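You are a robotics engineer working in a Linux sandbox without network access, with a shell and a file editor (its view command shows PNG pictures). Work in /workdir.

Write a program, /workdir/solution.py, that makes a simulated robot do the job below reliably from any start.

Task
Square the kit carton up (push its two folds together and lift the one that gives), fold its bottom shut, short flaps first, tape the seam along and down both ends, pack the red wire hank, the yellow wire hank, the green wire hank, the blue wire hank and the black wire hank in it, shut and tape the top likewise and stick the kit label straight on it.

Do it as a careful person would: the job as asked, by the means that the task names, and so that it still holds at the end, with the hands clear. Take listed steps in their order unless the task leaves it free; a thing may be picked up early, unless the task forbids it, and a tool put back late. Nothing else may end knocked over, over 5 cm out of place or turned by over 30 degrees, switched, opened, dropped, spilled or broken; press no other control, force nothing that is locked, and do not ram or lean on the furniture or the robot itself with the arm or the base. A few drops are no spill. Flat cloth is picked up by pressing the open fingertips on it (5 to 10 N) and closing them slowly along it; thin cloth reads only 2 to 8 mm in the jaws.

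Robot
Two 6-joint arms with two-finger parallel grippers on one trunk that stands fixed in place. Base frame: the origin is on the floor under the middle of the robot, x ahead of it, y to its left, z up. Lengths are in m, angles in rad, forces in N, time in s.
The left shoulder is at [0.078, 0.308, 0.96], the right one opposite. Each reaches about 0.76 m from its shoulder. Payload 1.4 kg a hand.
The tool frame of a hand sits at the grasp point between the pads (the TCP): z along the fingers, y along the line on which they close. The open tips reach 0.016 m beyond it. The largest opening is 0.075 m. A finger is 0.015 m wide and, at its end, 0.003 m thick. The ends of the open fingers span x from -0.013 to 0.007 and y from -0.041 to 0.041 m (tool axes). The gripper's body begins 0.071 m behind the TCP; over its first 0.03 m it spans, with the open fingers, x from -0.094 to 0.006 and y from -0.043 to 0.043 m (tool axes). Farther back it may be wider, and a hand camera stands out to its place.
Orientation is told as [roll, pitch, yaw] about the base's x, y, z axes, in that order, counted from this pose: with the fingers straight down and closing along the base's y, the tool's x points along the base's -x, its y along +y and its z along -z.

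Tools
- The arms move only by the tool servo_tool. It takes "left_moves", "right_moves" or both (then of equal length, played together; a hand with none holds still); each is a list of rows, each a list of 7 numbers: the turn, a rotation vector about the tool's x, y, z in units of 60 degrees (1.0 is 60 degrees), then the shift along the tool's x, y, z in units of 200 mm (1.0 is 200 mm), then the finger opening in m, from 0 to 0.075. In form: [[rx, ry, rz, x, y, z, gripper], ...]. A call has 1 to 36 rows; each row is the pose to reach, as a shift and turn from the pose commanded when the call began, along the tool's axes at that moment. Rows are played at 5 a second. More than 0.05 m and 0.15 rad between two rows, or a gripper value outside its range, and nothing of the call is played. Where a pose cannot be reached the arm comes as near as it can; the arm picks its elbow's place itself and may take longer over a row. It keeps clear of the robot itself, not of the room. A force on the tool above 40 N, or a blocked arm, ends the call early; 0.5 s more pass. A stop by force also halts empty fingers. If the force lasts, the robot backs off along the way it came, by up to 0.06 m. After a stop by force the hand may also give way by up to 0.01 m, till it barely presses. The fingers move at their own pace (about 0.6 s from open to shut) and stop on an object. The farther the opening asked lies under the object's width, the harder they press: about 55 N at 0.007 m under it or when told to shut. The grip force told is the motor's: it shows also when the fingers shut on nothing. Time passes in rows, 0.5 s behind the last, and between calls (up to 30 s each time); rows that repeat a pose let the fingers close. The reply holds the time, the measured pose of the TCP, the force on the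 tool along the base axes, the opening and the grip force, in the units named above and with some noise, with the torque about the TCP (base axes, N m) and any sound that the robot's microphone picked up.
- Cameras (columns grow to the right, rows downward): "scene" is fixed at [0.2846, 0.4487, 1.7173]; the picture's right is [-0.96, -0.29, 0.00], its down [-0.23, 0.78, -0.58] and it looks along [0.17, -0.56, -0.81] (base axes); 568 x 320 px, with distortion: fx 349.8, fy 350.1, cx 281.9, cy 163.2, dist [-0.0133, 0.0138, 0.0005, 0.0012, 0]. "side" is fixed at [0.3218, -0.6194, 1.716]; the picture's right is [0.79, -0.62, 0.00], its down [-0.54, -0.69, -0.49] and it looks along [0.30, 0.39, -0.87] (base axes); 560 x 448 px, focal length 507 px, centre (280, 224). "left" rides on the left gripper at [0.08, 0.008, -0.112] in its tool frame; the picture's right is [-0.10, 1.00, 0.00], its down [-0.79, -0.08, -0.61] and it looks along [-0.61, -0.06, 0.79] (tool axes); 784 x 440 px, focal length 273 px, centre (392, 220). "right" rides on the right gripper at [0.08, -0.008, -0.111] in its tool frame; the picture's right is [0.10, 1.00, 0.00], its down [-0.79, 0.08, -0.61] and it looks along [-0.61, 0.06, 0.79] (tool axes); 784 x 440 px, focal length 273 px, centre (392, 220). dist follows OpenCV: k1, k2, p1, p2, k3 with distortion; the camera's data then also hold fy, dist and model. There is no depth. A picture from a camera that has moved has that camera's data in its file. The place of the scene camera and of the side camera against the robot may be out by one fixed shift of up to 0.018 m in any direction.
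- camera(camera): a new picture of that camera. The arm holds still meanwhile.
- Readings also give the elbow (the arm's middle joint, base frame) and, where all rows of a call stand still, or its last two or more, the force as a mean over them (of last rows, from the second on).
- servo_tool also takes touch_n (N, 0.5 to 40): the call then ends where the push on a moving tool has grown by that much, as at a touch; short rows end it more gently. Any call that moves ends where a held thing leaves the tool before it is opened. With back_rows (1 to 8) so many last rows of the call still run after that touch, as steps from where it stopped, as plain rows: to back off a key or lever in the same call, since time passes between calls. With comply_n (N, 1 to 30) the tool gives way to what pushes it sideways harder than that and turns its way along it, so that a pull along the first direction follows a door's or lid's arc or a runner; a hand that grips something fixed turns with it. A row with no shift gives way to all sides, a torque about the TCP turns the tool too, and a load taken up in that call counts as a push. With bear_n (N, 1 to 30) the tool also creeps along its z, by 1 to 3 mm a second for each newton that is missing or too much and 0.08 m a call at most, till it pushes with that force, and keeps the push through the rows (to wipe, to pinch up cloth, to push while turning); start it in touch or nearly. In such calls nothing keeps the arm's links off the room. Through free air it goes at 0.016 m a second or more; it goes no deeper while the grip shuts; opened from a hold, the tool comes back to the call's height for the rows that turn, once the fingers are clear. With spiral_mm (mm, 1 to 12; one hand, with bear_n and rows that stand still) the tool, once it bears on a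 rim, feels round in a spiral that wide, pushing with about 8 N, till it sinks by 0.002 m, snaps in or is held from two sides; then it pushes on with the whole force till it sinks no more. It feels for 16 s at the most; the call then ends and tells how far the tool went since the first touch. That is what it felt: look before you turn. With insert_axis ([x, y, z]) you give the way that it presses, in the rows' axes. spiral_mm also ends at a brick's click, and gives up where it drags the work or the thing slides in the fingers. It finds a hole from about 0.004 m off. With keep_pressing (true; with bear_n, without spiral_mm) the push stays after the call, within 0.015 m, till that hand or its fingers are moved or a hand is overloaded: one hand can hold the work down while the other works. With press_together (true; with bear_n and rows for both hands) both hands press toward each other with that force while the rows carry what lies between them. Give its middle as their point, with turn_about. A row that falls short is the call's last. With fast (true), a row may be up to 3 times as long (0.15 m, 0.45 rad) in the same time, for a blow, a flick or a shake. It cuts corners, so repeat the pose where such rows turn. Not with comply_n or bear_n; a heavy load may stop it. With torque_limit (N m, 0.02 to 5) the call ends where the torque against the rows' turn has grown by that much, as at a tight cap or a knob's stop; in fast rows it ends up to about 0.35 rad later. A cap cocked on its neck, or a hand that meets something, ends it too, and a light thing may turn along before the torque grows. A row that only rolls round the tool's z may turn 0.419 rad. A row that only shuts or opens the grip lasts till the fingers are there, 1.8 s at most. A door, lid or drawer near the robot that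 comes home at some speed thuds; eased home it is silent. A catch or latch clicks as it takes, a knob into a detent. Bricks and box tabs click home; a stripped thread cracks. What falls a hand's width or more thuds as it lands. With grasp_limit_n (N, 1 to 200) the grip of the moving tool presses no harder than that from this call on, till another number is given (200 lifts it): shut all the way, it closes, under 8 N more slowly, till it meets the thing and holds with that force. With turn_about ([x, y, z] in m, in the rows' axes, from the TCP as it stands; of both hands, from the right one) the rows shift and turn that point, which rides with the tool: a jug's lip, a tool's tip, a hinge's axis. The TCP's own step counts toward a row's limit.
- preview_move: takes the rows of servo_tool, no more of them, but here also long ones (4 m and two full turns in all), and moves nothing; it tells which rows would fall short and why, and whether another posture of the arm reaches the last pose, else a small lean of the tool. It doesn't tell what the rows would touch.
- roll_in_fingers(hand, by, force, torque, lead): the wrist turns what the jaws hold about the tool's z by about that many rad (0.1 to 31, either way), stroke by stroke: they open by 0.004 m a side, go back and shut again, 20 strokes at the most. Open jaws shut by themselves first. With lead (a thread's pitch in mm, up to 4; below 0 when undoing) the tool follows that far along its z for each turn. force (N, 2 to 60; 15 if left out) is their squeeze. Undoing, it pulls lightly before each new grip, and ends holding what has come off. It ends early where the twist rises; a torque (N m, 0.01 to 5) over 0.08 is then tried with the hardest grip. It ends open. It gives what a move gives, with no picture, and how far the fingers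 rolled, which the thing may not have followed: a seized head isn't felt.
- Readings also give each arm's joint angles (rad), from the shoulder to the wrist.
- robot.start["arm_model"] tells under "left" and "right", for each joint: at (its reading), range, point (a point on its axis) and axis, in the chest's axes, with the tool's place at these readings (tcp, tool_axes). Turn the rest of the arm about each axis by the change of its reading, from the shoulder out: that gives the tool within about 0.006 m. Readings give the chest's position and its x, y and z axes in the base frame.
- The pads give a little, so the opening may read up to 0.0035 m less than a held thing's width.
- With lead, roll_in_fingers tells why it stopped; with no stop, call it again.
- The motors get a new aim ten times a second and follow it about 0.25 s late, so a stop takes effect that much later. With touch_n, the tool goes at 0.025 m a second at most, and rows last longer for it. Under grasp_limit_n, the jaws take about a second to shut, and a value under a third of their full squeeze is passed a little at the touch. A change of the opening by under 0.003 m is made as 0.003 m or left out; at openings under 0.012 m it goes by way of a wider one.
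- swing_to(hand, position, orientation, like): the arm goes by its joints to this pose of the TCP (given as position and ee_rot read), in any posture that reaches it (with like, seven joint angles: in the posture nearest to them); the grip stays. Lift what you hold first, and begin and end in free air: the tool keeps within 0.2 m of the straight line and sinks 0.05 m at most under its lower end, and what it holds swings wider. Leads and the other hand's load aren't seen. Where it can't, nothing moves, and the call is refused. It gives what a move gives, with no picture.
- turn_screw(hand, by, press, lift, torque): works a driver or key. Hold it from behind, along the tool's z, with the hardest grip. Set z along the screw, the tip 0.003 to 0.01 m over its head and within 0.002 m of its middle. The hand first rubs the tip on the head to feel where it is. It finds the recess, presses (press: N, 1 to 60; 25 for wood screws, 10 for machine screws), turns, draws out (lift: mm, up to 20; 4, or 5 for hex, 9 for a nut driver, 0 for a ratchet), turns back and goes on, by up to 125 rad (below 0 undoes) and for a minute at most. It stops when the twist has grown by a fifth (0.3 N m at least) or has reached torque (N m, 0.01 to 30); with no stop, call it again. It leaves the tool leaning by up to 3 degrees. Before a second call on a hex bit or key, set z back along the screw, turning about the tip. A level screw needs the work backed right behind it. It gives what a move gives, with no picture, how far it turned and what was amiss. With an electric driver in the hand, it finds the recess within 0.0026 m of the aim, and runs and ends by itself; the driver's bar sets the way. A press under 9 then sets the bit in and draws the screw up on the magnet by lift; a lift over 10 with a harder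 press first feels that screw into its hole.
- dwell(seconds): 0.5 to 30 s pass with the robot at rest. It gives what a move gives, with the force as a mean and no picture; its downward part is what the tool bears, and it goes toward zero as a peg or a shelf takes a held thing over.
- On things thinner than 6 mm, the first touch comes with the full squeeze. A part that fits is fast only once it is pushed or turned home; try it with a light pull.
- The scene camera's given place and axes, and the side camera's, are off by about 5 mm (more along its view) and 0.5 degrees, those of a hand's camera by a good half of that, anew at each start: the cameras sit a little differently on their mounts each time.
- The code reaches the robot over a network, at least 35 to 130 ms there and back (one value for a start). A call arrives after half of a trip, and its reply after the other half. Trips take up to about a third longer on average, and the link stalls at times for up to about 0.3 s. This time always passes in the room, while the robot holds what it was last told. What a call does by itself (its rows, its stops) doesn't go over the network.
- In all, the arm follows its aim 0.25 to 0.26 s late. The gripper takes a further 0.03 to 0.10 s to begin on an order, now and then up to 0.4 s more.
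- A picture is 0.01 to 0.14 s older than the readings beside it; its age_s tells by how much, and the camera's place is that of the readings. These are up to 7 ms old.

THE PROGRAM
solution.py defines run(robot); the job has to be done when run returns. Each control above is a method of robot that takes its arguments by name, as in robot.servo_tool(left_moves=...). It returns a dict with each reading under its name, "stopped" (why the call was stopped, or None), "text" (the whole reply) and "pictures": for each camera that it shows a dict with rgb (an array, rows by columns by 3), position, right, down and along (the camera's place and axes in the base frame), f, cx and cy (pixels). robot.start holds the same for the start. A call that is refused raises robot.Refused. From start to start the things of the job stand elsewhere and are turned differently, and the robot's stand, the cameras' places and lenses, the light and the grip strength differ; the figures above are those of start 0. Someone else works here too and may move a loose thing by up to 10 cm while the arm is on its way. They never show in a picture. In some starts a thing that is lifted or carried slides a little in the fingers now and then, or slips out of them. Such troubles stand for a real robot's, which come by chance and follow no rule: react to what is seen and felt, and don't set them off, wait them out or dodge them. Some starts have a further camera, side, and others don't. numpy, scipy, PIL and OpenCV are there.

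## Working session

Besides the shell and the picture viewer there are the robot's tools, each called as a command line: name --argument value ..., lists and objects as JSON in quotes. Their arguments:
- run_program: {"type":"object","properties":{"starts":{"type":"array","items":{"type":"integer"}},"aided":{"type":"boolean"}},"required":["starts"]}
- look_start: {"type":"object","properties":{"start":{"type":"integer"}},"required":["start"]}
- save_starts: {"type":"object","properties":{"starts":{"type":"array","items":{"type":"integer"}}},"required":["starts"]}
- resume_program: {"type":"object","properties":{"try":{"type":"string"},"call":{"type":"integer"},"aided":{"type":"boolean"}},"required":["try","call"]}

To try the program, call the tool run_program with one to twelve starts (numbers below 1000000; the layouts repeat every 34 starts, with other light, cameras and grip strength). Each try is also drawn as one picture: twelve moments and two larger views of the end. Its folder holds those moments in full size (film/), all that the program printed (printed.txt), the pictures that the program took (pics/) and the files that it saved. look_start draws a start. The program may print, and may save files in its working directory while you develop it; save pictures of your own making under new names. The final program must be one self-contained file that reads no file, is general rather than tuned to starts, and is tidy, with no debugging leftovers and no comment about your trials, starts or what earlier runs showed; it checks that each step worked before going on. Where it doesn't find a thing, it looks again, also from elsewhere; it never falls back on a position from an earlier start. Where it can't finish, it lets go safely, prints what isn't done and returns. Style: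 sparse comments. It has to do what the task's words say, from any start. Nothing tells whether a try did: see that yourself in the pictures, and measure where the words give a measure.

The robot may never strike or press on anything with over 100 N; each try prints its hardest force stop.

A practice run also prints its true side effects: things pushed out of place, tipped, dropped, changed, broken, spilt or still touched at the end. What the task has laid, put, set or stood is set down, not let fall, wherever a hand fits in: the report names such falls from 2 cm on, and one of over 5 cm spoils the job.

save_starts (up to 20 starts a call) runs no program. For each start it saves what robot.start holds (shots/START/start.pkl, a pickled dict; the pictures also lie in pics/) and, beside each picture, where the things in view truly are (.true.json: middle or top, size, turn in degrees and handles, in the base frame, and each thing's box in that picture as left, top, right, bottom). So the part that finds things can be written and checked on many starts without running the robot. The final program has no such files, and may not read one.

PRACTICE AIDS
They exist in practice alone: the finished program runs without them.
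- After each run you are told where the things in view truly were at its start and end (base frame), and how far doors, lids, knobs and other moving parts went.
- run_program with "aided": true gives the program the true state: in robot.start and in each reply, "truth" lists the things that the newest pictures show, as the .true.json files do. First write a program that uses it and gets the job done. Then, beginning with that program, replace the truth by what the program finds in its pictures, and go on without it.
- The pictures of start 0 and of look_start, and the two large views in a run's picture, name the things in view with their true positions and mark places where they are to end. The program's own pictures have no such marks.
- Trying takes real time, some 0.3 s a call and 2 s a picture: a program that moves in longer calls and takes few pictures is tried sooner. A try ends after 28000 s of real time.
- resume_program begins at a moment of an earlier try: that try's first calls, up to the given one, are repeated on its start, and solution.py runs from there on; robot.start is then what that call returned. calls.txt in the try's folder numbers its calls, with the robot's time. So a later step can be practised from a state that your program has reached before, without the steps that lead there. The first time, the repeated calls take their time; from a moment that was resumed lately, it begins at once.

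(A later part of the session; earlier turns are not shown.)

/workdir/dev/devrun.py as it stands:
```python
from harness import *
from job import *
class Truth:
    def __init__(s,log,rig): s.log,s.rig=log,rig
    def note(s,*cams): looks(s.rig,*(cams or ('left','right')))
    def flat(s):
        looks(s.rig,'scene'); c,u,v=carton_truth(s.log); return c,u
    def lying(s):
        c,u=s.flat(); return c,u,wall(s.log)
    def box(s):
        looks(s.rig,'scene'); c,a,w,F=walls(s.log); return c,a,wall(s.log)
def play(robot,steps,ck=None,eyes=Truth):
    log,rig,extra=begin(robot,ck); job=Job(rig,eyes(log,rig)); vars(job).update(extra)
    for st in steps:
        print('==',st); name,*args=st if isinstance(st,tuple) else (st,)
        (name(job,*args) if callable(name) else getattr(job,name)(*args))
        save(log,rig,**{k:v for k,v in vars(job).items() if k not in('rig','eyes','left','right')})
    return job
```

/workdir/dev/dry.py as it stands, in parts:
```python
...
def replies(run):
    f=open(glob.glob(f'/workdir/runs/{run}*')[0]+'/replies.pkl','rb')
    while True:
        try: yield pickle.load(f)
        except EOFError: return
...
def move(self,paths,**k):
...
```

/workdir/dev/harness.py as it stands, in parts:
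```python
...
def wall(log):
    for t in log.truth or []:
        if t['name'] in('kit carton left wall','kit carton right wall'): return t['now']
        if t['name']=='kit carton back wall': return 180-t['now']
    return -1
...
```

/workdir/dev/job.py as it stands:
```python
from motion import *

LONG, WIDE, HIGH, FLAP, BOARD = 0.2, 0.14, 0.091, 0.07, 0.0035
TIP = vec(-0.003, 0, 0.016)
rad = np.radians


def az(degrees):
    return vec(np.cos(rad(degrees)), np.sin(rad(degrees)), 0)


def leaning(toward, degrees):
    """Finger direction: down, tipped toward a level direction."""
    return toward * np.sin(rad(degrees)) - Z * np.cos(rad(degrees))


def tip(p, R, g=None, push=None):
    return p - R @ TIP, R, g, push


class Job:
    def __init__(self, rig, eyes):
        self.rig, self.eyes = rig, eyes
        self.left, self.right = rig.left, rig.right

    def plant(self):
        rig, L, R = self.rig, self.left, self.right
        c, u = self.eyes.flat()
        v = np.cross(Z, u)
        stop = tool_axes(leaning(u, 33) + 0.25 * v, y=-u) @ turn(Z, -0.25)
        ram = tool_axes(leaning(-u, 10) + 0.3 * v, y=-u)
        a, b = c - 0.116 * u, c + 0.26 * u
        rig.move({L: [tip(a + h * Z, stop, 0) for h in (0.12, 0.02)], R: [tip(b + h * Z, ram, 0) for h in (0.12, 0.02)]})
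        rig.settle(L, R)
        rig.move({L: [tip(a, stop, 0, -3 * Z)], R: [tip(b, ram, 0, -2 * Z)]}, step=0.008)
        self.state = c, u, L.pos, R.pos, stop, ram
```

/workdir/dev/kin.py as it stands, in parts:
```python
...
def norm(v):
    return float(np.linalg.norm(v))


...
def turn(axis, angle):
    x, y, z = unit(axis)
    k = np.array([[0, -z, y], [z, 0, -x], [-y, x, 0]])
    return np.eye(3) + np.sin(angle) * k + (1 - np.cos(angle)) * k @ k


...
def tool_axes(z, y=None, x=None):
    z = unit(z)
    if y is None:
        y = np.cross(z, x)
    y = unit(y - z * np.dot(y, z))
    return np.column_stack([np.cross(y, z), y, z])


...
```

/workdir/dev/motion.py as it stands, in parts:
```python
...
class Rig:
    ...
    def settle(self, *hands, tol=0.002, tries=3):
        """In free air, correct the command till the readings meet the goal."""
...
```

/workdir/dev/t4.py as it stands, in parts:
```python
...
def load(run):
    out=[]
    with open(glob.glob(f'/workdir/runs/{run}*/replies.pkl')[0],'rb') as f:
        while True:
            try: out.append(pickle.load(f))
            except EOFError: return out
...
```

run_program --starts '[20]' --aided true

```text
start 20: the program crashed; ended at 22 s after 17 calls; force stops 1, the hardest at 40 N; side effects: none; picture: runs/033_start20/film.png
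truly, at the start (base frame, m): kit carton middle [0.497, -0.132, 0.742], turned -83.0 degrees; wire hank middle [0.654, -0.028, 0.753], turned -131.0 degrees; kit carton inside top [0.458, -0.137, 0.813], turned -83.0 degrees; wire hank middle [0.385, 0.316, 0.753], turned -86.0 degrees; wire hank middle [0.45, 0.219, 0.753], turned 1.0 degrees; wire hank middle [0.305, -0.012, 0.753], turned -104.0 degrees; wire hank middle [0.444, 0.095, 0.753], turned 32.0 degrees; kit label middle [0.598, 0.134, 0.815], turned -96.0 degrees; kit carton left bottom flap middle [0.416, -0.112, 0.748], turned to 0.0 degrees (shut 90.0, open 0.0); kit carton front bottom flap middle [0.416, -0.142, 0.742], turned to 0.0 degrees (shut 90.0, open 0.0); kit carton back bottom flap middle [0.434, -0.281, 0.751], turned to 0.0 degrees (shut 90.0, open 0.0); kit carton left wall middle [0.493, -0.102, 0.748], turned to 2.0 degrees (shut 90.0, open 0.0); kit carton right bottom flap middle [0.442, -0.31, 0.744], turned to -0.0 degrees (shut 90.0, open 0.0); kit carton back wall middle [0.515, -0.27, 0.751], turned to 178.0 degrees (shut 90.0, open 0.0); kit carton right wall middle [0.518, -0.3, 0.744], turned to 2.0 degrees (shut 90.0, open 0.0); kit carton left top flap middle [0.57, -0.092, 0.748], turned to 0.0 degrees (shut 90.0, open 0.0)
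truly, at the end (base frame, m): kit carton middle [0.489, -0.167, 0.742], turned -74.0 degrees; wire hank middle [0.654, -0.028, 0.753], turned -131.0 degrees; kit carton inside top [0.451, -0.178, 0.813], turned -74.0 degrees; wire hank middle [0.385, 0.316, 0.753], turned -86.0 degrees; wire hank middle [0.45, 0.219, 0.753], turned 1.0 degrees; wire hank middle [0.305, -0.012, 0.753], turned -104.0 degrees; wire hank middle [0.444, 0.095, 0.753], turned 32.0 degrees; kit label middle [0.598, 0.134, 0.815], turned -96.0 degrees; kit carton back wall middle [0.527, -0.302, 0.751], turned to 178.0 degrees (shut 90.0, open 0.0); kit carton right wall middle [0.536, -0.331, 0.744], turned to 2.0 degrees (shut 90.0, open 0.0); kit carton back bottom flap middle [0.449, -0.324, 0.751], turned to 0.0 degrees (shut 90.0, open 0.0); kit carton right bottom flap middle [0.461, -0.352, 0.744], turned to 0.3 degrees (shut 90.0, open 0.0); kit carton back top flap middle [0.606, -0.28, 0.751], turned to 0.0 degrees (shut 90.0, open 0.0); kit carton left wall middle [0.481, -0.139, 0.748], turned to 2.0 degrees (shut 90.0, open 0.0); kit carton left top flap middle [0.555, -0.117, 0.748], turned to 0.0 degrees (shut 90.0, open 0.0); kit carton front bottom flap middle [0.411, -0.19, 0.742], turned to 0.0 degrees (shut 90.0, open 0.0)
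truly, parts that move: kit carton left bottom flap turns from 90 (shut) to 0 (open) degrees: 0 at the start, 0 to 0 on the way, 0 at the end; kit carton front bottom flap turns from 90 (shut) to 0 (open) degrees: 0 at the start, 0 to 0 on the way, 0 at the end; kit carton back bottom flap turns from 90 (shut) to 0 (open) degrees: 0 at the start, 0 to 0 on the way, 0 at the end; kit carton left wall turns from 90 (shut) to 0 (open) degrees: 2 at the start, 2 to 2 on the way, 2 at the end; kit carton right bottom flap turns from 90 (shut) to 0 (open) degrees: -0 at the start, -0 to 0.3 on the way, 0.3 at the end; kit carton back wall turns from 90 (shut) to 0 (open) degrees: 178 at the start, 178 to 178 on the way, 178 at the end; kit carton right wall turns from 90 (shut) to 0 (open) degrees: 2 at the start, 2 to 2 on the way, 2 at the end; kit carton left top flap turns from 90 (shut) to 0 (open) degrees: 0 at the start, 0 to 0 on the way, 0 at the end
Traceback (most recent call last):
  File "solution.py", line 31, in run
    play(robot,[plant,(trial,0.003),(trial,0.010),(trial,0.005),(trial,0.008),(trial,0.0065)])
    ~~~~^^^^^^^^^^^^^^^^^^^^^^^^^^^^^^^^^^^^^^^^^^^^^^^^^^^^^^^^^^^^^^^^^^^^^^^^^^^^^^^^^^^^^^
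  File "/workdir/dev/devrun.py", line 16, in play
    (name(job,*args) if callable(name) else getattr(job,name)(*args))
     ~~~~^^^^^^^^^^^
  File "solution.py", line 28, in trial
    print('RESULT',lean,h,round(hh,4),f,up,wall(log))
                                ^^
UnboundLocalError: cannot access local variable 'hh' where it is not associated with a value
```

```bash
cd /workdir; cat $(ls -d runs/* | tail -1)/log.txt | sed 's/ o0.0//g; s/{.stops so far.*//' | cut -c1-190
```

```text
== <function plant at 0x7f9e9aa3e840>
#1 cam scene (1.3s)
#2 t3.9  L[0.471 -0.014 0.772][-0.46 -0.44 0.12] F[0. 1. 4.] e[-3 1 0][0 1 0] R[0.52 -0.395 0.775][0.36 -0.36 0.11] F[1. -1. 3.] e[-1 -3 2][0 0 -1]
      C[0.497, -0.132, 0.742] yaw-83.0 tilt0 LW=2 RW=2
#3 t4.9  L[0.473 -0.015 0.772][-0.47 -0.44 0.12] F[-8. 6. 5.] e[-1 -1 0][0 0 0] R[0.521 -0.392 0.774][0.36 -0.37 0.13] F[-12. 3. 3.] e[1 0 1][0 0 0]
#4 t6.2  L[0.472 -0.019 0.764][-0.48 -0.44 0.12] F[0. 0. 0.] e[-2 -4 13][-1 0 0] R[0.52 -0.392 0.758][0.36 -0.36 0.12] F[-2. 0. -2.] e[-1 -1 5][0 0 0] STOP stopped in row 4 (left hand): the 
#5 t7.8  L[0.47 -0.017 0.762][-0.45 -0.44 0.12] F[-2. 3. 4.] e[-2 2 -3][1 0 0] R[0.511 -0.355 0.767][0.39 -0.33 0.12] F[12. -6. -4.] e[-6 13 5][1 2 1]
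      C[0.497, -0.129, 0.745] yaw-83.0 tilt2 LW=2 RW=2
gap 0.3283071806828851
CHECKPOINT 5
== (<function trial at 0x7f9e9aa3fb00>, 0.003)
#6 t9.2  L[0.47 -0.017 0.762][-0.45 -0.44 0.12] F[-3. 2. 3.] e[-2 2 -3][1 0 0] R[0.512 -0.358 0.767][0.36 -0.36 0.13] F[11. -5. -4.] e[1 1 6][0 0 0]
      C[0.497, -0.129, 0.744] yaw-83.0 tilt2 LW=2 RW=2
#7 t10.3  R[0.511 -0.36 0.765][0.36 -0.36 0.12] F[6. -2. 2.] e[0 -1 3][0 0 0]
      C[0.497, -0.129, 0.745] yaw-83.0 tilt2 LW=2 RW=2
#8 t11.3  R[0.511 -0.358 0.765][0.36 -0.36 0.12] F[-8. 1. 2.] e[0 1 4][0 0 0]
#9 t12.3  R[0.511 -0.358 0.765][0.36 -0.36 0.12] F[-8. 2. 3.] e[0 1 3][0 0 0]
#10 t13.6  L[0.47 -0.019 0.763][-0.45 -0.44 0.12] F[-2. 6. 5.] e[-3 0 -2][1 0 0] R[0.509 -0.329 0.765][0.43 -0.35 0.12] F[6. -4. 0.] e[-2 27 4][3 1 1]
      C[0.496, -0.116, 0.745] yaw-83.0 tilt2 LW=2 RW=2
#11 t14.8  L[0.457 -0.067 0.781][-0.59 -0.45 0.09] F[-5. 4. 1.] e[-16 -48 16][-6 -1 -5] R[0.486 -0.28 0.772][0.6 -0.28 0.11] F[-1. 0. 1.] e[-25 75 10][12 6 4]
      C[0.492, -0.146, 0.742] yaw-80.0 tilt0 LW=2 RW=2
RESULT 22 0.003 0.0135 15 0 2.0
#12 t16.0  L[0.468 -0.016 0.762][-0.42 -0.43 0.12] F[-1. 0. 3.] e[-4 2 -3][2 1 1] R[0.494 -0.316 0.765][0.51 -0.3 0.08] F[-0. 2. 4.] e[-17 40 4][8 4 0]
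      C[0.492, -0.159, 0.745] yaw-78.0 tilt2 LW=2 RW=2
CHECKPOINT 12
== (<function trial at 0x7f9e9aa3fb00>, 0.01)
#13 t17.7  L[0.468 -0.016 0.762][-0.42 -0.43 0.12] F[-2. 1. 4.] e[-4 2 -3][2 1 1] R[0.513 -0.357 0.769][0.37 -0.36 0.12] F[11. -6. -3.] e[2 1 0][0 0 0]
      C[0.487, -0.177, 0.744] yaw-73.0 tilt1 LW=2 RW=2
#14 t18.7  R[0.512 -0.357 0.768][0.36 -0.37 0.12] F[12. -6. -3.] e[1 1 -1][0 0 0]
      C[0.487, -0.177, 0.745] yaw-73.0 tilt2 LW=2 RW=2
#15 t19.7  R[0.512 -0.359 0.766][0.36 -0.36 0.12] F[-4. 2. 1.] e[1 -1 -2][0 0 0]
#16 t20.8  R[0.511 -0.359 0.767][0.36 -0.36 0.12] F[-7. 4. 0.] e[0 -1 -2][0 0 0]
      C[0.488, -0.177, 0.745] yaw-73.0 tilt2 LW=2 RW=2
#17 t22.2  L[0.466 -0.02 0.763][-0.43 -0.43 0.12] F[-4. 4. 4.]003 e[-6 -1 -2][2 1 0] R[0.502 -0.316 0.769][0.47 -0.34 0.13] F[6. -2. -1.] e[-8 39 1][6 2 2]
      C[0.489, -0.167, 0.742] yaw-74.0 tilt0 LW=2 RW=2
```

```bash
cd /workdir; grep STOP runs/033_start20/log.txt; python - <<'E'
import sys; sys.path.insert(0,'dev')
import pickle
f=open('runs/033_start20/replies.pkl','rb')
while True:
    try: r=pickle.load(f)
    except EOFError: break
    if r[0] in(4,): print(r[3]['text'][:900])
E
```

```text
#4 t6.2  L[0.472 -0.019 0.764][-0.48 -0.44 0.12] F[0. 0. 0.] o0.0 e[-2 -4 13][-1 0 0] R[0.52 -0.392 0.758][0.36 -0.36 0.12] F[-2. 0. -2.] o0.0 e[-1 -1 5][0 0 0] STOP stopped in row 4 (left hand): the force on the tool passed its limit at 40 N (the readings are from after the stop); the commanded pose is now the measured one {'stopped in row 4 (left hand)': 'the force on the tool passed its limit at 40 N (the readings are from after the stop); the commanded pose is now the measured one'}
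time_s: 6.2
left_position: [0.4721, -0.0187, 0.7645]
left_ee_rot: [-0.48, -0.44, 0.122]
left_wrist_force: [0.1, 0.0, 0.0]
left_torque: [-0.13, -0.03, -0.03]
left_opening: 0.0
left_grip_force: 0.0
left_joint angles: [0.572, 0.831, 0.0, 1.676, 0.007, 1.457, 0.623]
left_elbow: [0.2412, 0.1839, 1.1379]
right_position: [0.5196, -0.3924, 0.7581]
right_ee_rot: [0.362, -0.361, 0.124]
right_wrist_force: [-1.6, 0.1, -2.0]
right_torque: [0.0, -0.12, -0.04]
right_opening: 0.0
right_grip_force: 41.7
right_joint angles: [-0.325, 0.988, 0.0, 1.286, 0.702, 1.091, -0.475]
right_elbow: [0.2881, -0.3769, 1.105]
left joints allow a turn about the tool's z of: [2.793, -1.396]
right joints allow a turn about the tool's z of: [2.618, -1.571]
chest position: [0.0, -0.0002, 0.96]
chest axes: [[1.0, 0.0, 0.0], [0.0, 1.0, 0.0], [0.0, 0.0, 1.0]]
stops so far: 1, the hardest at 40 N
stopped in row 4 (left hand): the
```

View /workdir/runs/033_start20/film.png

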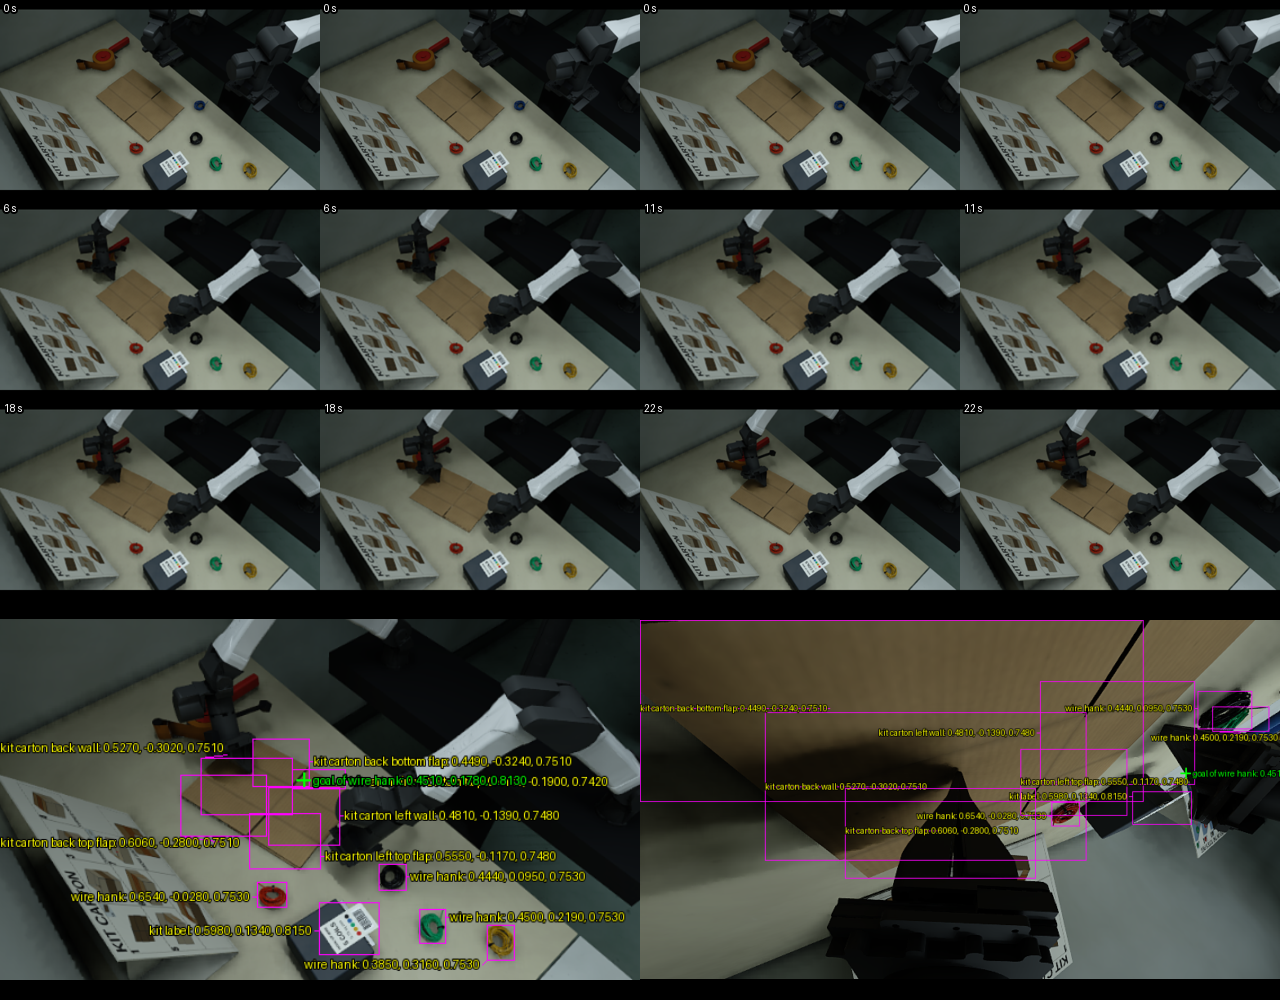

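```bash
cd /workdir; cat > solution.py <<'E'
import sys; sys.path.insert(0,'/workdir/dev')
from devrun import *
def land(rig,goals):
    rig.move({h:[tip(p+0.02*Z,R,0)] for h,(p,R) in goals.items()}); rig.settle(*goals)
    depth={h:0.0 for h in goals}
    while depth:
        rig.move({h:[tip(goals[h][0]-d*Z,goals[h][1],0)] for h,d in depth.items()},step=0.004)
        depth={h:d+0.005 for h,d in depth.items() if h.pos[2]-h.p[2]<0.0055 and d<0.014}
def plant(job,ll=30,lp=0.3,roll=-0.1):
    rig,L,R=job.rig,job.left,job.right
    c,u=job.eyes.flat(); v=np.cross(Z,u)
    stop=tool_axes(leaning(u,ll)+lp*v,y=-u)@turn(Z,roll); ram=tool_axes(leaning(-u,22)+0.35*v,y=-u)
    a,b=c-0.118*u,c+0.258*u
    rig.move({L:[tip(a+0.12*Z,stop,0)],R:[tip(b+0.12*Z,ram,0)]})
    land(rig,{L:(a,stop),R:(b,ram)})
    job.state=c,u,L.pos,R.pos,stop,ram
def trial(job,h):
    rig,L,R=job.rig,job.left,job.right; log=job.eyes.log
    c,u,l0,r0,stop,ram=job.state; v=np.cross(Z,u)
    rig.move({L:[(l0,stop,0,-2*Z)],R:[(r0+(h+0.005)*Z,ram,0),(r0+h*Z,ram,0)]},step=0.01); rig.settle(R,tol=0.001)
    r1=R.pos
    l1=l0+u*((r1+ram@TIP-l0-stop@TIP)@u-0.340)
    rig.move({L:[(l0,stop,0,2*u-2*Z),(l1,stop,0,4*u-2*Z)]},step=0.008)
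    print('gap',(R.pos+R.rot@TIP-L.pos-L.rot@TIP)@u)
    l1=L.pos
    for f,up in ((7,0),(15,0),(21,0.0),(21,0.012),(21,0.022)):
        rig.move({L:[(l1,stop,0,(f-1)*u-5*Z)],R:[(r1+up*Z,ram,0,-f*u)]},hold=1)
        if f<16: hh=R.pos[2]-r0[2]; print('gap',(R.pos+R.rot@TIP-L.pos-L.rot@TIP)@u)
        if wall(log)>5 or norm(R.pos-r1)>0.04: break
    print('RESULT',h,round(hh,4),f,up,wall(log))
    rig.move({L:[(l1,stop,0,-3*Z)],R:[(r1,ram,0,-1*u)]},hold=1)
    rig.move({L:[(l1-0.01*u+0.01*Z,stop,0),(l1-0.015*u,stop,0,-2*Z)],R:[(r1+0.006*u,ram,0)]},step=0.004)
    job.state=c,u,L.pos,r0+0.006*u,stop,ram
def run(robot):
    play(robot,[plant,(trial,0.003),(trial,0.010),(trial,0.005),(trial,0.008),(trial,0.0065)])
E
python dev/dry.py s 20; cat > dev/lg.sh <<'E'
#!/bin/bash
cd /workdir; d=$(ls -d runs/${2:-}* | tail -1); echo $d; cat $d/log.txt | sed 's/ o0.0 / /g; s/{.stops so far.*//; s/STOP stopped in row/STOP/; s/0\.\([0-9]\)/.\1/g; s/\. / /g; s/\.\]/]/g; s/the force on the tool passed its limit/force/; s/the arm was blocked.*/blocked/' | cut -c1-${1:-190}
E
chmod +x dev/lg.sh
```

```text
dry run ok
```

run_program --starts '[20]' --aided true

```text
start 20: the program ran to its end; ended at 72 s after 53 calls; force stops 0; side effects: kit carton back is still touched; picture: runs/034_start20/film.png
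truly, at the start (base frame, m): kit carton middle [0.497, -0.132, 0.742], turned -83.0 degrees; wire hank middle [0.654, -0.028, 0.753], turned -131.0 degrees; kit carton inside top [0.458, -0.137, 0.813], turned -83.0 degrees; wire hank middle [0.385, 0.316, 0.753], turned -86.0 degrees; wire hank middle [0.45, 0.219, 0.753], turned 1.0 degrees; wire hank middle [0.305, -0.012, 0.753], turned -104.0 degrees; wire hank middle [0.444, 0.095, 0.753], turned 32.0 degrees; kit label middle [0.598, 0.134, 0.815], turned -96.0 degrees; kit carton left bottom flap middle [0.416, -0.112, 0.748], turned to 0.0 degrees (shut 90.0, open 0.0); kit carton front bottom flap middle [0.416, -0.142, 0.742], turned to 0.0 degrees (shut 90.0, open 0.0); kit carton back bottom flap middle [0.434, -0.281, 0.751], turned to 0.0 degrees (shut 90.0, open 0.0); kit carton left wall middle [0.493, -0.102, 0.748], turned to 2.0 degrees (shut 90.0, open 0.0); kit carton right bottom flap middle [0.442, -0.31, 0.744], turned to -0.0 degrees (shut 90.0, open 0.0); kit carton back wall middle [0.515, -0.27, 0.751], turned to 178.0 degrees (shut 90.0, open 0.0); kit carton right wall middle [0.518, -0.3, 0.744], turned to 2.0 degrees (shut 90.0, open 0.0); kit carton left top flap middle [0.57, -0.092, 0.748], turned to 0.0 degrees (shut 90.0, open 0.0)
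truly, at the end (base frame, m): kit carton middle [0.521, -0.224, 0.745], turned -77.0 degrees; wire hank middle [0.654, -0.028, 0.753], turned -131.0 degrees; kit carton inside top [0.483, -0.236, 0.817], turned -77.0 degrees; wire hank middle [0.385, 0.316, 0.753], turned -86.0 degrees; wire hank middle [0.45, 0.219, 0.753], turned 1.0 degrees; wire hank middle [0.305, -0.012, 0.753], turned -104.0 degrees; wire hank middle [0.444, 0.095, 0.753], turned 32.0 degrees; kit label middle [0.598, 0.134, 0.815], turned -96.0 degrees; kit carton right wall middle [0.559, -0.39, 0.742], turned to 2.0 degrees (shut 90.0, open 0.0); kit carton back wall middle [0.552, -0.361, 0.749], turned to 178.0 degrees (shut 90.0, open 0.0); kit carton right bottom flap middle [0.483, -0.407, 0.742], turned to 0.4 degrees (shut 90.0, open 0.0); kit carton back bottom flap middle [0.473, -0.379, 0.749], turned to 0.0 degrees (shut 90.0, open 0.0); kit carton back top flap middle [0.632, -0.343, 0.749], turned to 0.0 degrees (shut 90.0, open 0.0); kit carton left bottom flap middle [0.439, -0.212, 0.752], turned to 0.3 degrees (shut 90.0, open 0.0); red tape gun middle [0.461, -0.541, 0.769], turned 4.0 degrees; kit carton left wall middle [0.515, -0.195, 0.753], turned to 2.0 degrees (shut 90.0, open 0.0)
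truly, parts that move: kit carton left bottom flap turns from 90 (shut) to 0 (open) degrees: 0 at the start, 0 to 0.3 on the way, 0.3 at the end; kit carton front bottom flap turns from 90 (shut) to 0 (open) degrees: 0 at the start, 0 to 0.1 on the way, 0.1 at the end; kit carton back bottom flap turns from 90 (shut) to 0 (open) degrees: 0 at the start, 0 to 0 on the way, 0 at the end; kit carton left wall turns from 90 (shut) to 0 (open) degrees: 2 at the start, 2 to 2 on the way, 2 at the end; kit carton right bottom flap turns from 90 (shut) to 0 (open) degrees: -0 at the start, -0 to 0.4 on the way, 0.4 at the end; kit carton back wall turns from 90 (shut) to 0 (open) degrees: 178 at the start, 178 to 178 on the way, 178 at the end; kit carton right wall turns from 90 (shut) to 0 (open) degrees: 2 at the start, 2 to 2 on the way, 2 at the end; kit carton left top flap turns from 90 (shut) to 0 (open) degrees: 0 at the start, 0 to 0 on the way, 0 at the end
```

```bash
cd /workdir; dev/lg.sh
```

```text
runs/034_start20
== <function plant at 0x7f02c6e3bc40>
#1 cam scene (1.1s)
#2 t3.0  L[.473 -.007 .872][-.53 -.28 .21] F[-8 5 1] e[-1 1 0][0 0 0] R[.519 -.398 .875][.36 -.36 .11] F[-15 6 -2] e[-2 -4 2][0 0 -1]
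      C[.497, -.132, .742] yaw-83.0 tilt0 LW=2 RW=2
#3 t4.7  L[.472 -.008 .772][-.52 -.28 .21] F[1 0 5] e[-3 0 -1][0 0 0] R[.52 -.398 .776][.36 -.36 .11] F[0 -1 4] e[-1 -4 3][0 0 -1]
#4 t5.7  L[.473 -.009 .772][-.53 -.28 .21] F[-8 4 3] e[-1 -1 0][0 0 0] R[.522 -.395 .773][.36 -.37 .12] F[-1 0 3] e[1 0 0][0 0 0]
#5 t7.5  L[.476 -.011 .76 ][-.54 -.3 .22] F[-3 2 7] e[2 -2 8][-1 -1 0] R[.523 -.395 .756][.36 -.37 .12] F[-0 -1 4] e[2 0 3][0 -1 0]
#6 t8.8  R[.523 -.395 .756][.36 -.37 .12] F[-2 -0 7] e[2 0 8][0 -1 0]
CHECKPOINT 6
== (<function trial at 0x7f02c0f1aac0>, .003)
#7 t1.2  L[.474 -.01 .764][-.52 -.28 .21] F[-6 4 -1] e[-2 1 3][0 1 0] R[.522 -.395 .758][.36 -.36 .12] F[-8 2 2] e[-1 1 -1][0 0 0]
#8 t11.2  R[.522 -.394 .758][.36 -.36 .12] F[-11 4 1] e[-1 1 -1][0 0 0]
#9 t12.3  R[.526 -.396 .762][.36 -.37 .12] F[-12 5 3] e[2 -1 3][0 0 0]
#10 t13.3  R[.526 -.396 .761][.36 -.37 .13] F[-3 -1 3] e[2 -1 3][0 0 0]
#11 t15.3  L[.479 -.054 .764][-.55 -.29 .21] F[-9 10 3] e[-2 -8 4][-1 -1 -1]
      C[.5, -.152, .742] yaw-82.0 tilt0 LW=2 RW=2
gap .33383415036144115
#12 t16.6  L[.479 -.056 .764][-.53 -.29 .21] F[-8 11 6] e[0 -2 -1][0 0 0] R[.525 -.394 .761][.36 -.36 .13] F[-12 -3 1] e[0 2 -1][0 0 0]
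gap .3284498942497732
#13 t17.8  L[.478 -.058 .765][-.53 -.29 .21] F[-10 19 6] e[0 -4 1][0 0 0] R[.526 -.391 .761][.37 -.35 .13] F[-10 -9 1] e[0 5 0][0 0 1]
gap .3226622364577435
#14 t18.9  L[.479 -.06 .766][-.54 -.29 .21] F[-9 23 7] e[0 -6 2][-1 -1 0] R[.526 -.388 .761][.38 -.35 .13] F[-9 -15 2] e[0 8 0][1 1 1]
#15 t19.9  L[.479 -.06 .766][-.54 -.29 .21] F[-7 23 7] e[0 -6 2][-1 -1 0] R[.526 -.388 .769][.37 -.35 .13] F[3 -19 -5] e[0 8 -5][1 0 1]
      C[.5, -.152, .744] yaw-82.0 tilt1 LW=2 RW=2
#16 t2.9  L[.479 -.06 .766][-.54 -.3 .21] F[-8 22 7] e[0 -6 2][0 -1 0] R[.526 -.388 .781][.38 -.35 .13] F[1 -18 -4] e[0 8 -3][1 1 1]
      C[.5, -.152, .747] yaw-82.0 tilt3 LW=2 RW=2
RESULT .003 .0052 21 .022 2.0
#17 t22.5  L[.479 -.052 .761][-.51 -.29 .22] F[-5 5 5] e[0 2 -3][1 0 0] R[.527 -.396 .763][.35 -.36 .13] F[2 -2 2] e[2 0 2][-1 0 0]
      C[.5, -.151, .742] yaw-82.0 tilt0 LW=2 RW=2
#18 t24.7  L[.475 -.041 .761][-.54 -.26 .21] F[4 -4 4] e[-2 -2 -3][-1 1 0] R[.526 -.405 .762][.35 -.36 .12] F[-11 6 2] e[0 -3 0][-1 0 0]
CHECKPOINT 18
== (<function trial at 0x7f02c0f1aac0>, .01)
#19 t26.0  L[.473 -.043 .761][-.54 -.26 .21] F[6 -2 7] e[-2 -3 0][-1 1 0] R[.521 -.403 .758][.36 -.34 .12] F[4 -1 1] e[-3 -2 -8][0 1 0]
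#20 t27.0  R[.523 -.4 .76 ][.36 -.35 .13] F[8 -4 -3] e[-1 1 -6][0 1 0]
#21 t28.0  R[.522 -.402 .76 ][.36 -.35 .12] F[12 -4 -3] e[-2 -1 -6][0 1 0]
#22 t29.1  R[.525 -.4 .769][.36 -.37 .13] F[13 -7 -3] e[1 1 3][0 0 0]
#23 t3.5  L[.47 -.06 .765][-.55 -.28 .2 ] F[-10 9 4] e[-6 -10 4][-1 0 -1]
      C[.499, -.157, .742] yaw-81.0 tilt0 LW=2 RW=2
gap .3322261696031853
#24 t31.7  L[.459 -.075 .766][-.55 -.27 .19] F[-7 5 0] e[-12 -16 1][-1 0 -2] R[.516 -.358 .778][.49 -.33 .12] F[5 -3 -3] e[-9 42 9][7 3 2]
      C[.496, -.17, .742] yaw-78.0 tilt0 LW=2 RW=2
gap .27206470660632925
RESULT .01 .0219 7 0 2.0
#25 t32.8  L[.463 -.065 .763][-.52 -.28 .2 ] F[-3 1 -1] e[-8 -5 -2][1 0 0] R[.516 -.379 .774][.44 -.32 .1 ] F[-1 1 -4] e[-9 21 5][4 3 0]
      C[.496, -.171, .742] yaw-78.0 tilt0 LW=2 RW=2
#26 t35.0  L[.465 -.045 .761][-.53 -.26 .21] F[4 -2 5] e[-4 0 -4][0 1 0] R[.526 -.401 .781][.4 -.37 .12] F[-6 4 2] e[0 5 12][2 -1 0]
CHECKPOINT 26
== (<function trial at 0x7f02c0f1aac0>, .005)
#27 t36.2  L[.463 -.047 .761][-.54 -.26 .21] F[7 -3 6] e[-2 -3 0][-1 1 -1] R[.53 -.404 .775][.38 -.4 .12] F[0 1 4] e[6 4 14][1 -2 0]
#28 t37.3  R[.526 -.405 .764][.37 -.37 .12] F[-9 6 4] e[1 2 3][1 -1 0]
      C[.497, -.17, .745] yaw-79.0 tilt2 LW=2 RW=2
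#29 t38.3  R[.525 -.406 .763][.37 -.37 .12] F[-13 7 5] e[1 1 2][1 0 0]
#30 t39.3  R[.525 -.406 .763][.37 -.36 .12] F[-11 6 4] e[1 1 2][1 0 0]
#31 t4.8  L[.459 -.072 .766][-.56 -.28 .2 ] F[-9 7 4] e[-8 -15 5][-2 0 -2]
gap .3258800203178971
#32 t42.0  L[.447 -.086 .766][-.55 -.27 .19] F[-8 8 2] e[-12 -14 0][-1 0 -1] R[.515 -.374 .765][.44 -.3 .13] F[-9 2 2] e[-11 32 2][4 4 2]
      C[.494, -.178, .745] yaw-77.0 tilt2 LW=2 RW=2
gap .27949019026301924
#33 t43.2  L[.447 -.126 .793][-.69 -.3 .18] F[-5 5 1] e[-11 -54 27][-8 -3 -4] R[.5 -.328 .773][.6 -.24 .1 ] F[-0 1 4] e[-25 78 10][12 8 3]
      C[.495, -.182, .742] yaw-77.0 tilt0 LW=2 RW=2
gap .18840644645605703
RESULT .005 .0169 15 0 2.0
#34 t44.9  L[.458 -.075 .769][-.52 -.28 .22] F[-1 -0 2] e[-1 -3 3][0 0 1] R[.508 -.376 .764][.48 -.27 .08] F[-5 5 5] e[-17 30 1][6 6 0]
      C[.496, -.195, .745] yaw-76.0 tilt2 LW=2 RW=2
#35 t47.1  L[.453 -.055 .761][-.52 -.26 .21] F[3 -3 5] e[-4 2 -5][0 2 0] R[.514 -.398 .764][.43 -.31 .1 ] F[-12 9 5] e[-12 14 1][3 3 0]
      C[.513, -.215, .745] yaw-79.0 tilt2 LW=2 RW=2
CHECKPOINT 35
== (<function trial at 0x7f02c0f1aac0>, .008)
#36 t48.3  L[.451 -.057 .762][-.53 -.26 .2 ] F[6 -4 5] e[-2 -2 0][-1 1 -1] R[.515 -.4 .764][.42 -.31 .1 ] F[4 1 5] e[-10 13 0][3 3 0]
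#37 t49.4  R[.516 -.401 .765][.42 -.32 .1 ] F[9 0 5] e[-9 12 1][3 3 0]
      C[.514, -.216, .745] yaw-79.0 tilt2 LW=2 RW=2
#38 t5.4  R[.524 -.412 .766][.39 -.36 .11] F[11 -3 4] e[-1 1 2][1 0 0]
      C[.533, -.228, .745] yaw-83.0 tilt2 LW=2 RW=2
#39 t51.4  R[.524 -.411 .766][.38 -.37 .11] F[11 -4 3] e[-1 2 2][1 0 0]
#40 t53.0  L[.447 -.079 .767][-.56 -.27 .19] F[-8 7 3] e[-7 -14 6][-2 0 -2]
gap .3256516965896154
#41 t54.2  L[.434 -.094 .768][-.56 -.27 .19] F[-9 8 2] e[-13 -15 1][-2 1 -2] R[.525 -.4 .766][.39 -.37 .13] F[11 -7 3] e[0 12 1][2 0 1]
      C[.532, -.222, .745] yaw-82.0 tilt2 LW=2 RW=2
gap .30041486639025
#42 t55.6  L[.437 -.131 .793][-.68 -.3 .19] F[-5 5 2] e[-10 -52 25][-8 -3 -4] R[.507 -.351 .767][.52 -.31 .14] F[4 -2 2] e[-17 61 1][8 4 4]
      C[.551, -.179, .743] yaw-95.0 tilt1 LW=2 RW=2
gap .2088146775914623
RESULT .008 .0108 15 0 2.0
#43 t57.2  L[.446 -.082 .768][-.52 -.28 .23] F[-3 1 3] e[-1 -3 1][0 0 1] R[.514 -.394 .765][.42 -.34 .11] F[-2 3 4] e[-10 18 0][3 2 0]
      C[.553, -.211, .745] yaw-93.0 tilt2 RW=2
#44 t59.4  L[.439 -.062 .762][-.52 -.25 .2 ] F[4 -3 6] e[-6 2 -6][0 2 -1] R[.521 -.428 .765][.32 -.36 .13] F[-13 8 6] e[-3 -11 -1][-2 0 0]
      C[.544, -.232, .745] yaw-87.0 tilt2 LW=2 RW=2
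CHECKPOINT 44
== (<function trial at 0x7f02c0f1aac0>, .0065)
#45 t6.6  L[.437 -.064 .762][-.54 -.26 .21] F[7 -4 3] e[-2 -2 1][-1 1 -1] R[.522 -.428 .764][.33 -.35 .13] F[-11 7 8] e[-5 -9 2][-2 0 0]
#46 t61.7  R[.522 -.427 .764][.34 -.35 .13] F[-15 6 10] e[-4 -8 2][-1 0 0]
#47 t62.7  R[.523 -.424 .764][.35 -.35 .12] F[-13 5 10] e[-3 -5 2][-1 1 0]
#48 t63.8  R[.526 -.423 .764][.36 -.36 .12] F[-2 -3 12] e[0 -4 1][0 0 0]
      C[.541, -.23, .745] yaw-85.0 tilt2 LW=2 RW=2
#49 t65.4  L[.438 -.093 .77 ][-.57 -.29 .2 ] F[-8 8 3] e[-3 -16 8][-2 -1 -1]
gap .3242060254256613
#50 t66.6  L[.43 -.112 .771][-.58 -.28 .19] F[-9 10 2] e[-8 -18 1][-3 -1 -2] R[.528 -.4 .763][.47 -.38 .1 ] F[-12 3 9] e[2 23 0][6 -1 1]
      C[.541, -.207, .745] yaw-84.0 tilt2 LW=2 RW=2
gap .28341778729214545
#51 t68.0  L[.427 -.136 .785][-.65 -.29 .19] F[-7 6 2] e[-11 -43 15][-7 -2 -3] R[.516 -.358 .764][.61 -.33 .09] F[0 -2 6] e[-10 65 0][13 3 3]
      C[.508, -.19, .745] yaw-74.0 tilt2 LW=2 RW=2
gap .21337844590359856
RESULT .0065 .0079 15 0 2.0
#52 t69.5  L[.434 -.096 .765][-.51 -.28 .22] F[-1 -0 3] e[-4 -3 -5][1 1 0] R[.516 -.382 .762][.58 -.33 .06] F[-5 5 8] e[-11 41 -1][12 3 1]
      C[.514, -.206, .745] yaw-77.0 tilt2 LW=2 RW=2
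#53 t71.7  L[.43 -.074 .762][-.5 -.26 .2 ] F[1 -2 3] e[-6 5 -8][1 1 0] R[.522 -.399 .763][.51 -.35 .08] F[-6 6 7] e[-5 30 0][8 1 1]
      C[.521, -.224, .745] yaw-77.0 tilt2 LW=2 RW=2
CHECKPOINT 53
```

```bash
cd /workdir; cat > solution.py <<'E'
import sys; sys.path.insert(0,'/workdir/dev')
from devrun import *
def land(rig,goals):
    rig.move({h:[tip(p+0.02*Z,R,g)] for h,(p,R,g) in goals.items()})
    depth={h:0.002 for h in goals}
    while depth:
        rig.move({h:[tip(goals[h][0]-d*Z,*goals[h][1:])] for h,d in depth.items()},step=0.004)
        depth={h:d+0.005 for h,d in depth.items() if h.pos[2]-h.p[2]<0.006 and d<0.014}
def trial(job,g,ll=25,lr=25):
    rig,L,R=job.rig,job.left,job.right; log=job.eyes.log; log.quiet=True
    c,u=job.eyes.flat(); v=np.cross(Z,u)
    stop=tool_axes(leaning(u,ll)+0.3*v,y=-u)@turn(Z,-0.1); ram=tool_axes(leaning(-u,lr)+0.3*v,y=-u)@turn(Z,0.1)
    a,b=c-0.116*u,c+(0.256+g/2)*u+0.003*Z
    if L.p[2]>0.85: rig.move({L:[tip(a+0.1*Z,stop,0)],R:[tip(b+0.1*Z,ram,g)]})
    land(rig,{L:(a,stop,0),R:(b,ram,g)})
    zl,zr=L.pos[2],R.pos[2]
    gap=lambda:(R.pos+R.rot@TIP-L.pos-L.rot@TIP)@u-g/2*np.cos(rad(lr))
    d=(gap()-0.346)/2+0.016
    rig.move({L:[(L.p+d*u,stop,0)],R:[(R.p-d*u,ram,g)]},step=0.006); print('gap',gap())
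    l1,r1=vec(*L.pos[:2],zl),vec(*R.pos[:2],zr)
    for f,up in ((9,-0.006),(15,-0.003),(20,0.004),(21,0.014),(21,0.024)):
        rig.move({L:[(l1,stop,0,(f-1)*u-7*Z)],R:[(r1+up*Z,ram,g,-f*u)]},hold=1)
        if f<16: print('gap',gap())
        if wall(log)>5 or gap()<0.31: break
    print('RESULT',g,f,up,wall(log))
    rig.move({L:[(l1,stop,0,-3*Z)],R:[(r1,ram,g,-1*u)]},hold=1)
    rig.move({L:[(l1-0.008*u+0.01*Z,stop,0),(l1-0.015*u+0.03*Z,stop,0)],R:[(r1+0.012*u+0.004*Z,ram,g),(r1+0.025*u+0.03*Z,ram,g)]},step=0.01)
def run(robot):
    play(robot,[(trial,0.016),(trial,0.020),(trial,0.012),(trial,0.024)])
E
python dev/dry.py s 20
```

```text
dry run ok
```

run_program --starts '[20]' --aided true

```text
start 20: the program ran to its end; ended at 51 s after 37 calls; force stops 0; side effects: none; picture: runs/035_start20/film.png
truly, at the start (base frame, m): kit carton middle [0.497, -0.132, 0.742], turned -83.0 degrees; wire hank middle [0.654, -0.028, 0.753], turned -131.0 degrees; kit carton inside top [0.458, -0.137, 0.813], turned -83.0 degrees; wire hank middle [0.385, 0.316, 0.753], turned -86.0 degrees; wire hank middle [0.45, 0.219, 0.753], turned 1.0 degrees; wire hank middle [0.305, -0.012, 0.753], turned -104.0 degrees; wire hank middle [0.444, 0.095, 0.753], turned 32.0 degrees; kit label middle [0.598, 0.134, 0.815], turned -96.0 degrees; kit carton left bottom flap middle [0.416, -0.112, 0.748], turned to 0.0 degrees (shut 90.0, open 0.0); kit carton front bottom flap middle [0.416, -0.142, 0.742], turned to 0.0 degrees (shut 90.0, open 0.0); kit carton back bottom flap middle [0.434, -0.281, 0.751], turned to 0.0 degrees (shut 90.0, open 0.0); kit carton left wall middle [0.493, -0.102, 0.748], turned to 2.0 degrees (shut 90.0, open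 0.0); kit carton right bottom flap middle [0.442, -0.31, 0.744], turned to -0.0 degrees (shut 90.0, open 0.0); kit carton back wall middle [0.515, -0.27, 0.751], turned to 178.0 degrees (shut 90.0, open 0.0); kit carton right wall middle [0.518, -0.3, 0.744], turned to 2.0 degrees (shut 90.0, open 0.0); kit carton left top flap middle [0.57, -0.092, 0.748], turned to 0.0 degrees (shut 90.0, open 0.0)
truly, at the end (base frame, m): kit carton middle [0.494, -0.098, 0.742], turned -84.0 degrees; wire hank middle [0.654, -0.028, 0.753], turned -131.0 degrees; kit carton inside top [0.454, -0.102, 0.813], turned -84.0 degrees; wire hank middle [0.385, 0.316, 0.753], turned -86.0 degrees; wire hank middle [0.45, 0.219, 0.753], turned 1.0 degrees; wire hank middle [0.305, -0.012, 0.753], turned -104.0 degrees; wire hank middle [0.444, 0.095, 0.753], turned 32.0 degrees; kit label middle [0.598, 0.134, 0.815], turned -96.0 degrees; kit carton left wall middle [0.491, -0.068, 0.748], turned to 2.0 degrees (shut 90.0, open 0.0); kit carton left bottom flap middle [0.414, -0.076, 0.748], turned to 0.0 degrees (shut 90.0, open 0.0); kit carton right wall middle [0.511, -0.267, 0.744], turned to 2.0 degrees (shut 90.0, open 0.0); kit carton left top flap middle [0.568, -0.06, 0.748], turned to 0.0 degrees (shut 90.0, open 0.0); kit carton front bottom flap middle [0.413, -0.106, 0.742], turned to 0.0 degrees (shut 90.0, open 0.0); kit carton right top flap middle [0.588, -0.26, 0.744], turned to 0.0 degrees (shut 90.0, open 0.0); red tape gun middle [0.459, -0.526, 0.769], turned 7.0 degrees; kit carton right bottom flap middle [0.434, -0.275, 0.744], turned to -0.0 degrees (shut 90.0, open 0.0)
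truly, parts that move: kit carton left bottom flap turns from 90 (shut) to 0 (open) degrees: 0 at the start, 0 to 0 on the way, 0 at the end; kit carton front bottom flap turns from 90 (shut) to 0 (open) degrees: 0 at the start, 0 to 0 on the way, 0 at the end; kit carton back bottom flap turns from 90 (shut) to 0 (open) degrees: 0 at the start, 0 to 0 on the way, 0 at the end; kit carton left wall turns from 90 (shut) to 0 (open) degrees: 2 at the start, 2 to 9.6 on the way, 2 at the end; kit carton right bottom flap turns from 90 (shut) to 0 (open) degrees: -0 at the start, -0 to -0 on the way, -0 at the end; kit carton back wall turns from 90 (shut) to 0 (open) degrees: 178 at the start, 170.4 to 178 on the way, 178 at the end; kit carton right wall turns from 90 (shut) to 0 (open) degrees: 2 at the start, 2 to 9.6 on the way, 2 at the end; kit carton left top flap turns from 90 (shut) to 0 (open) degrees: 0 at the start, 0 to 0 on the way, 0 at the end
```

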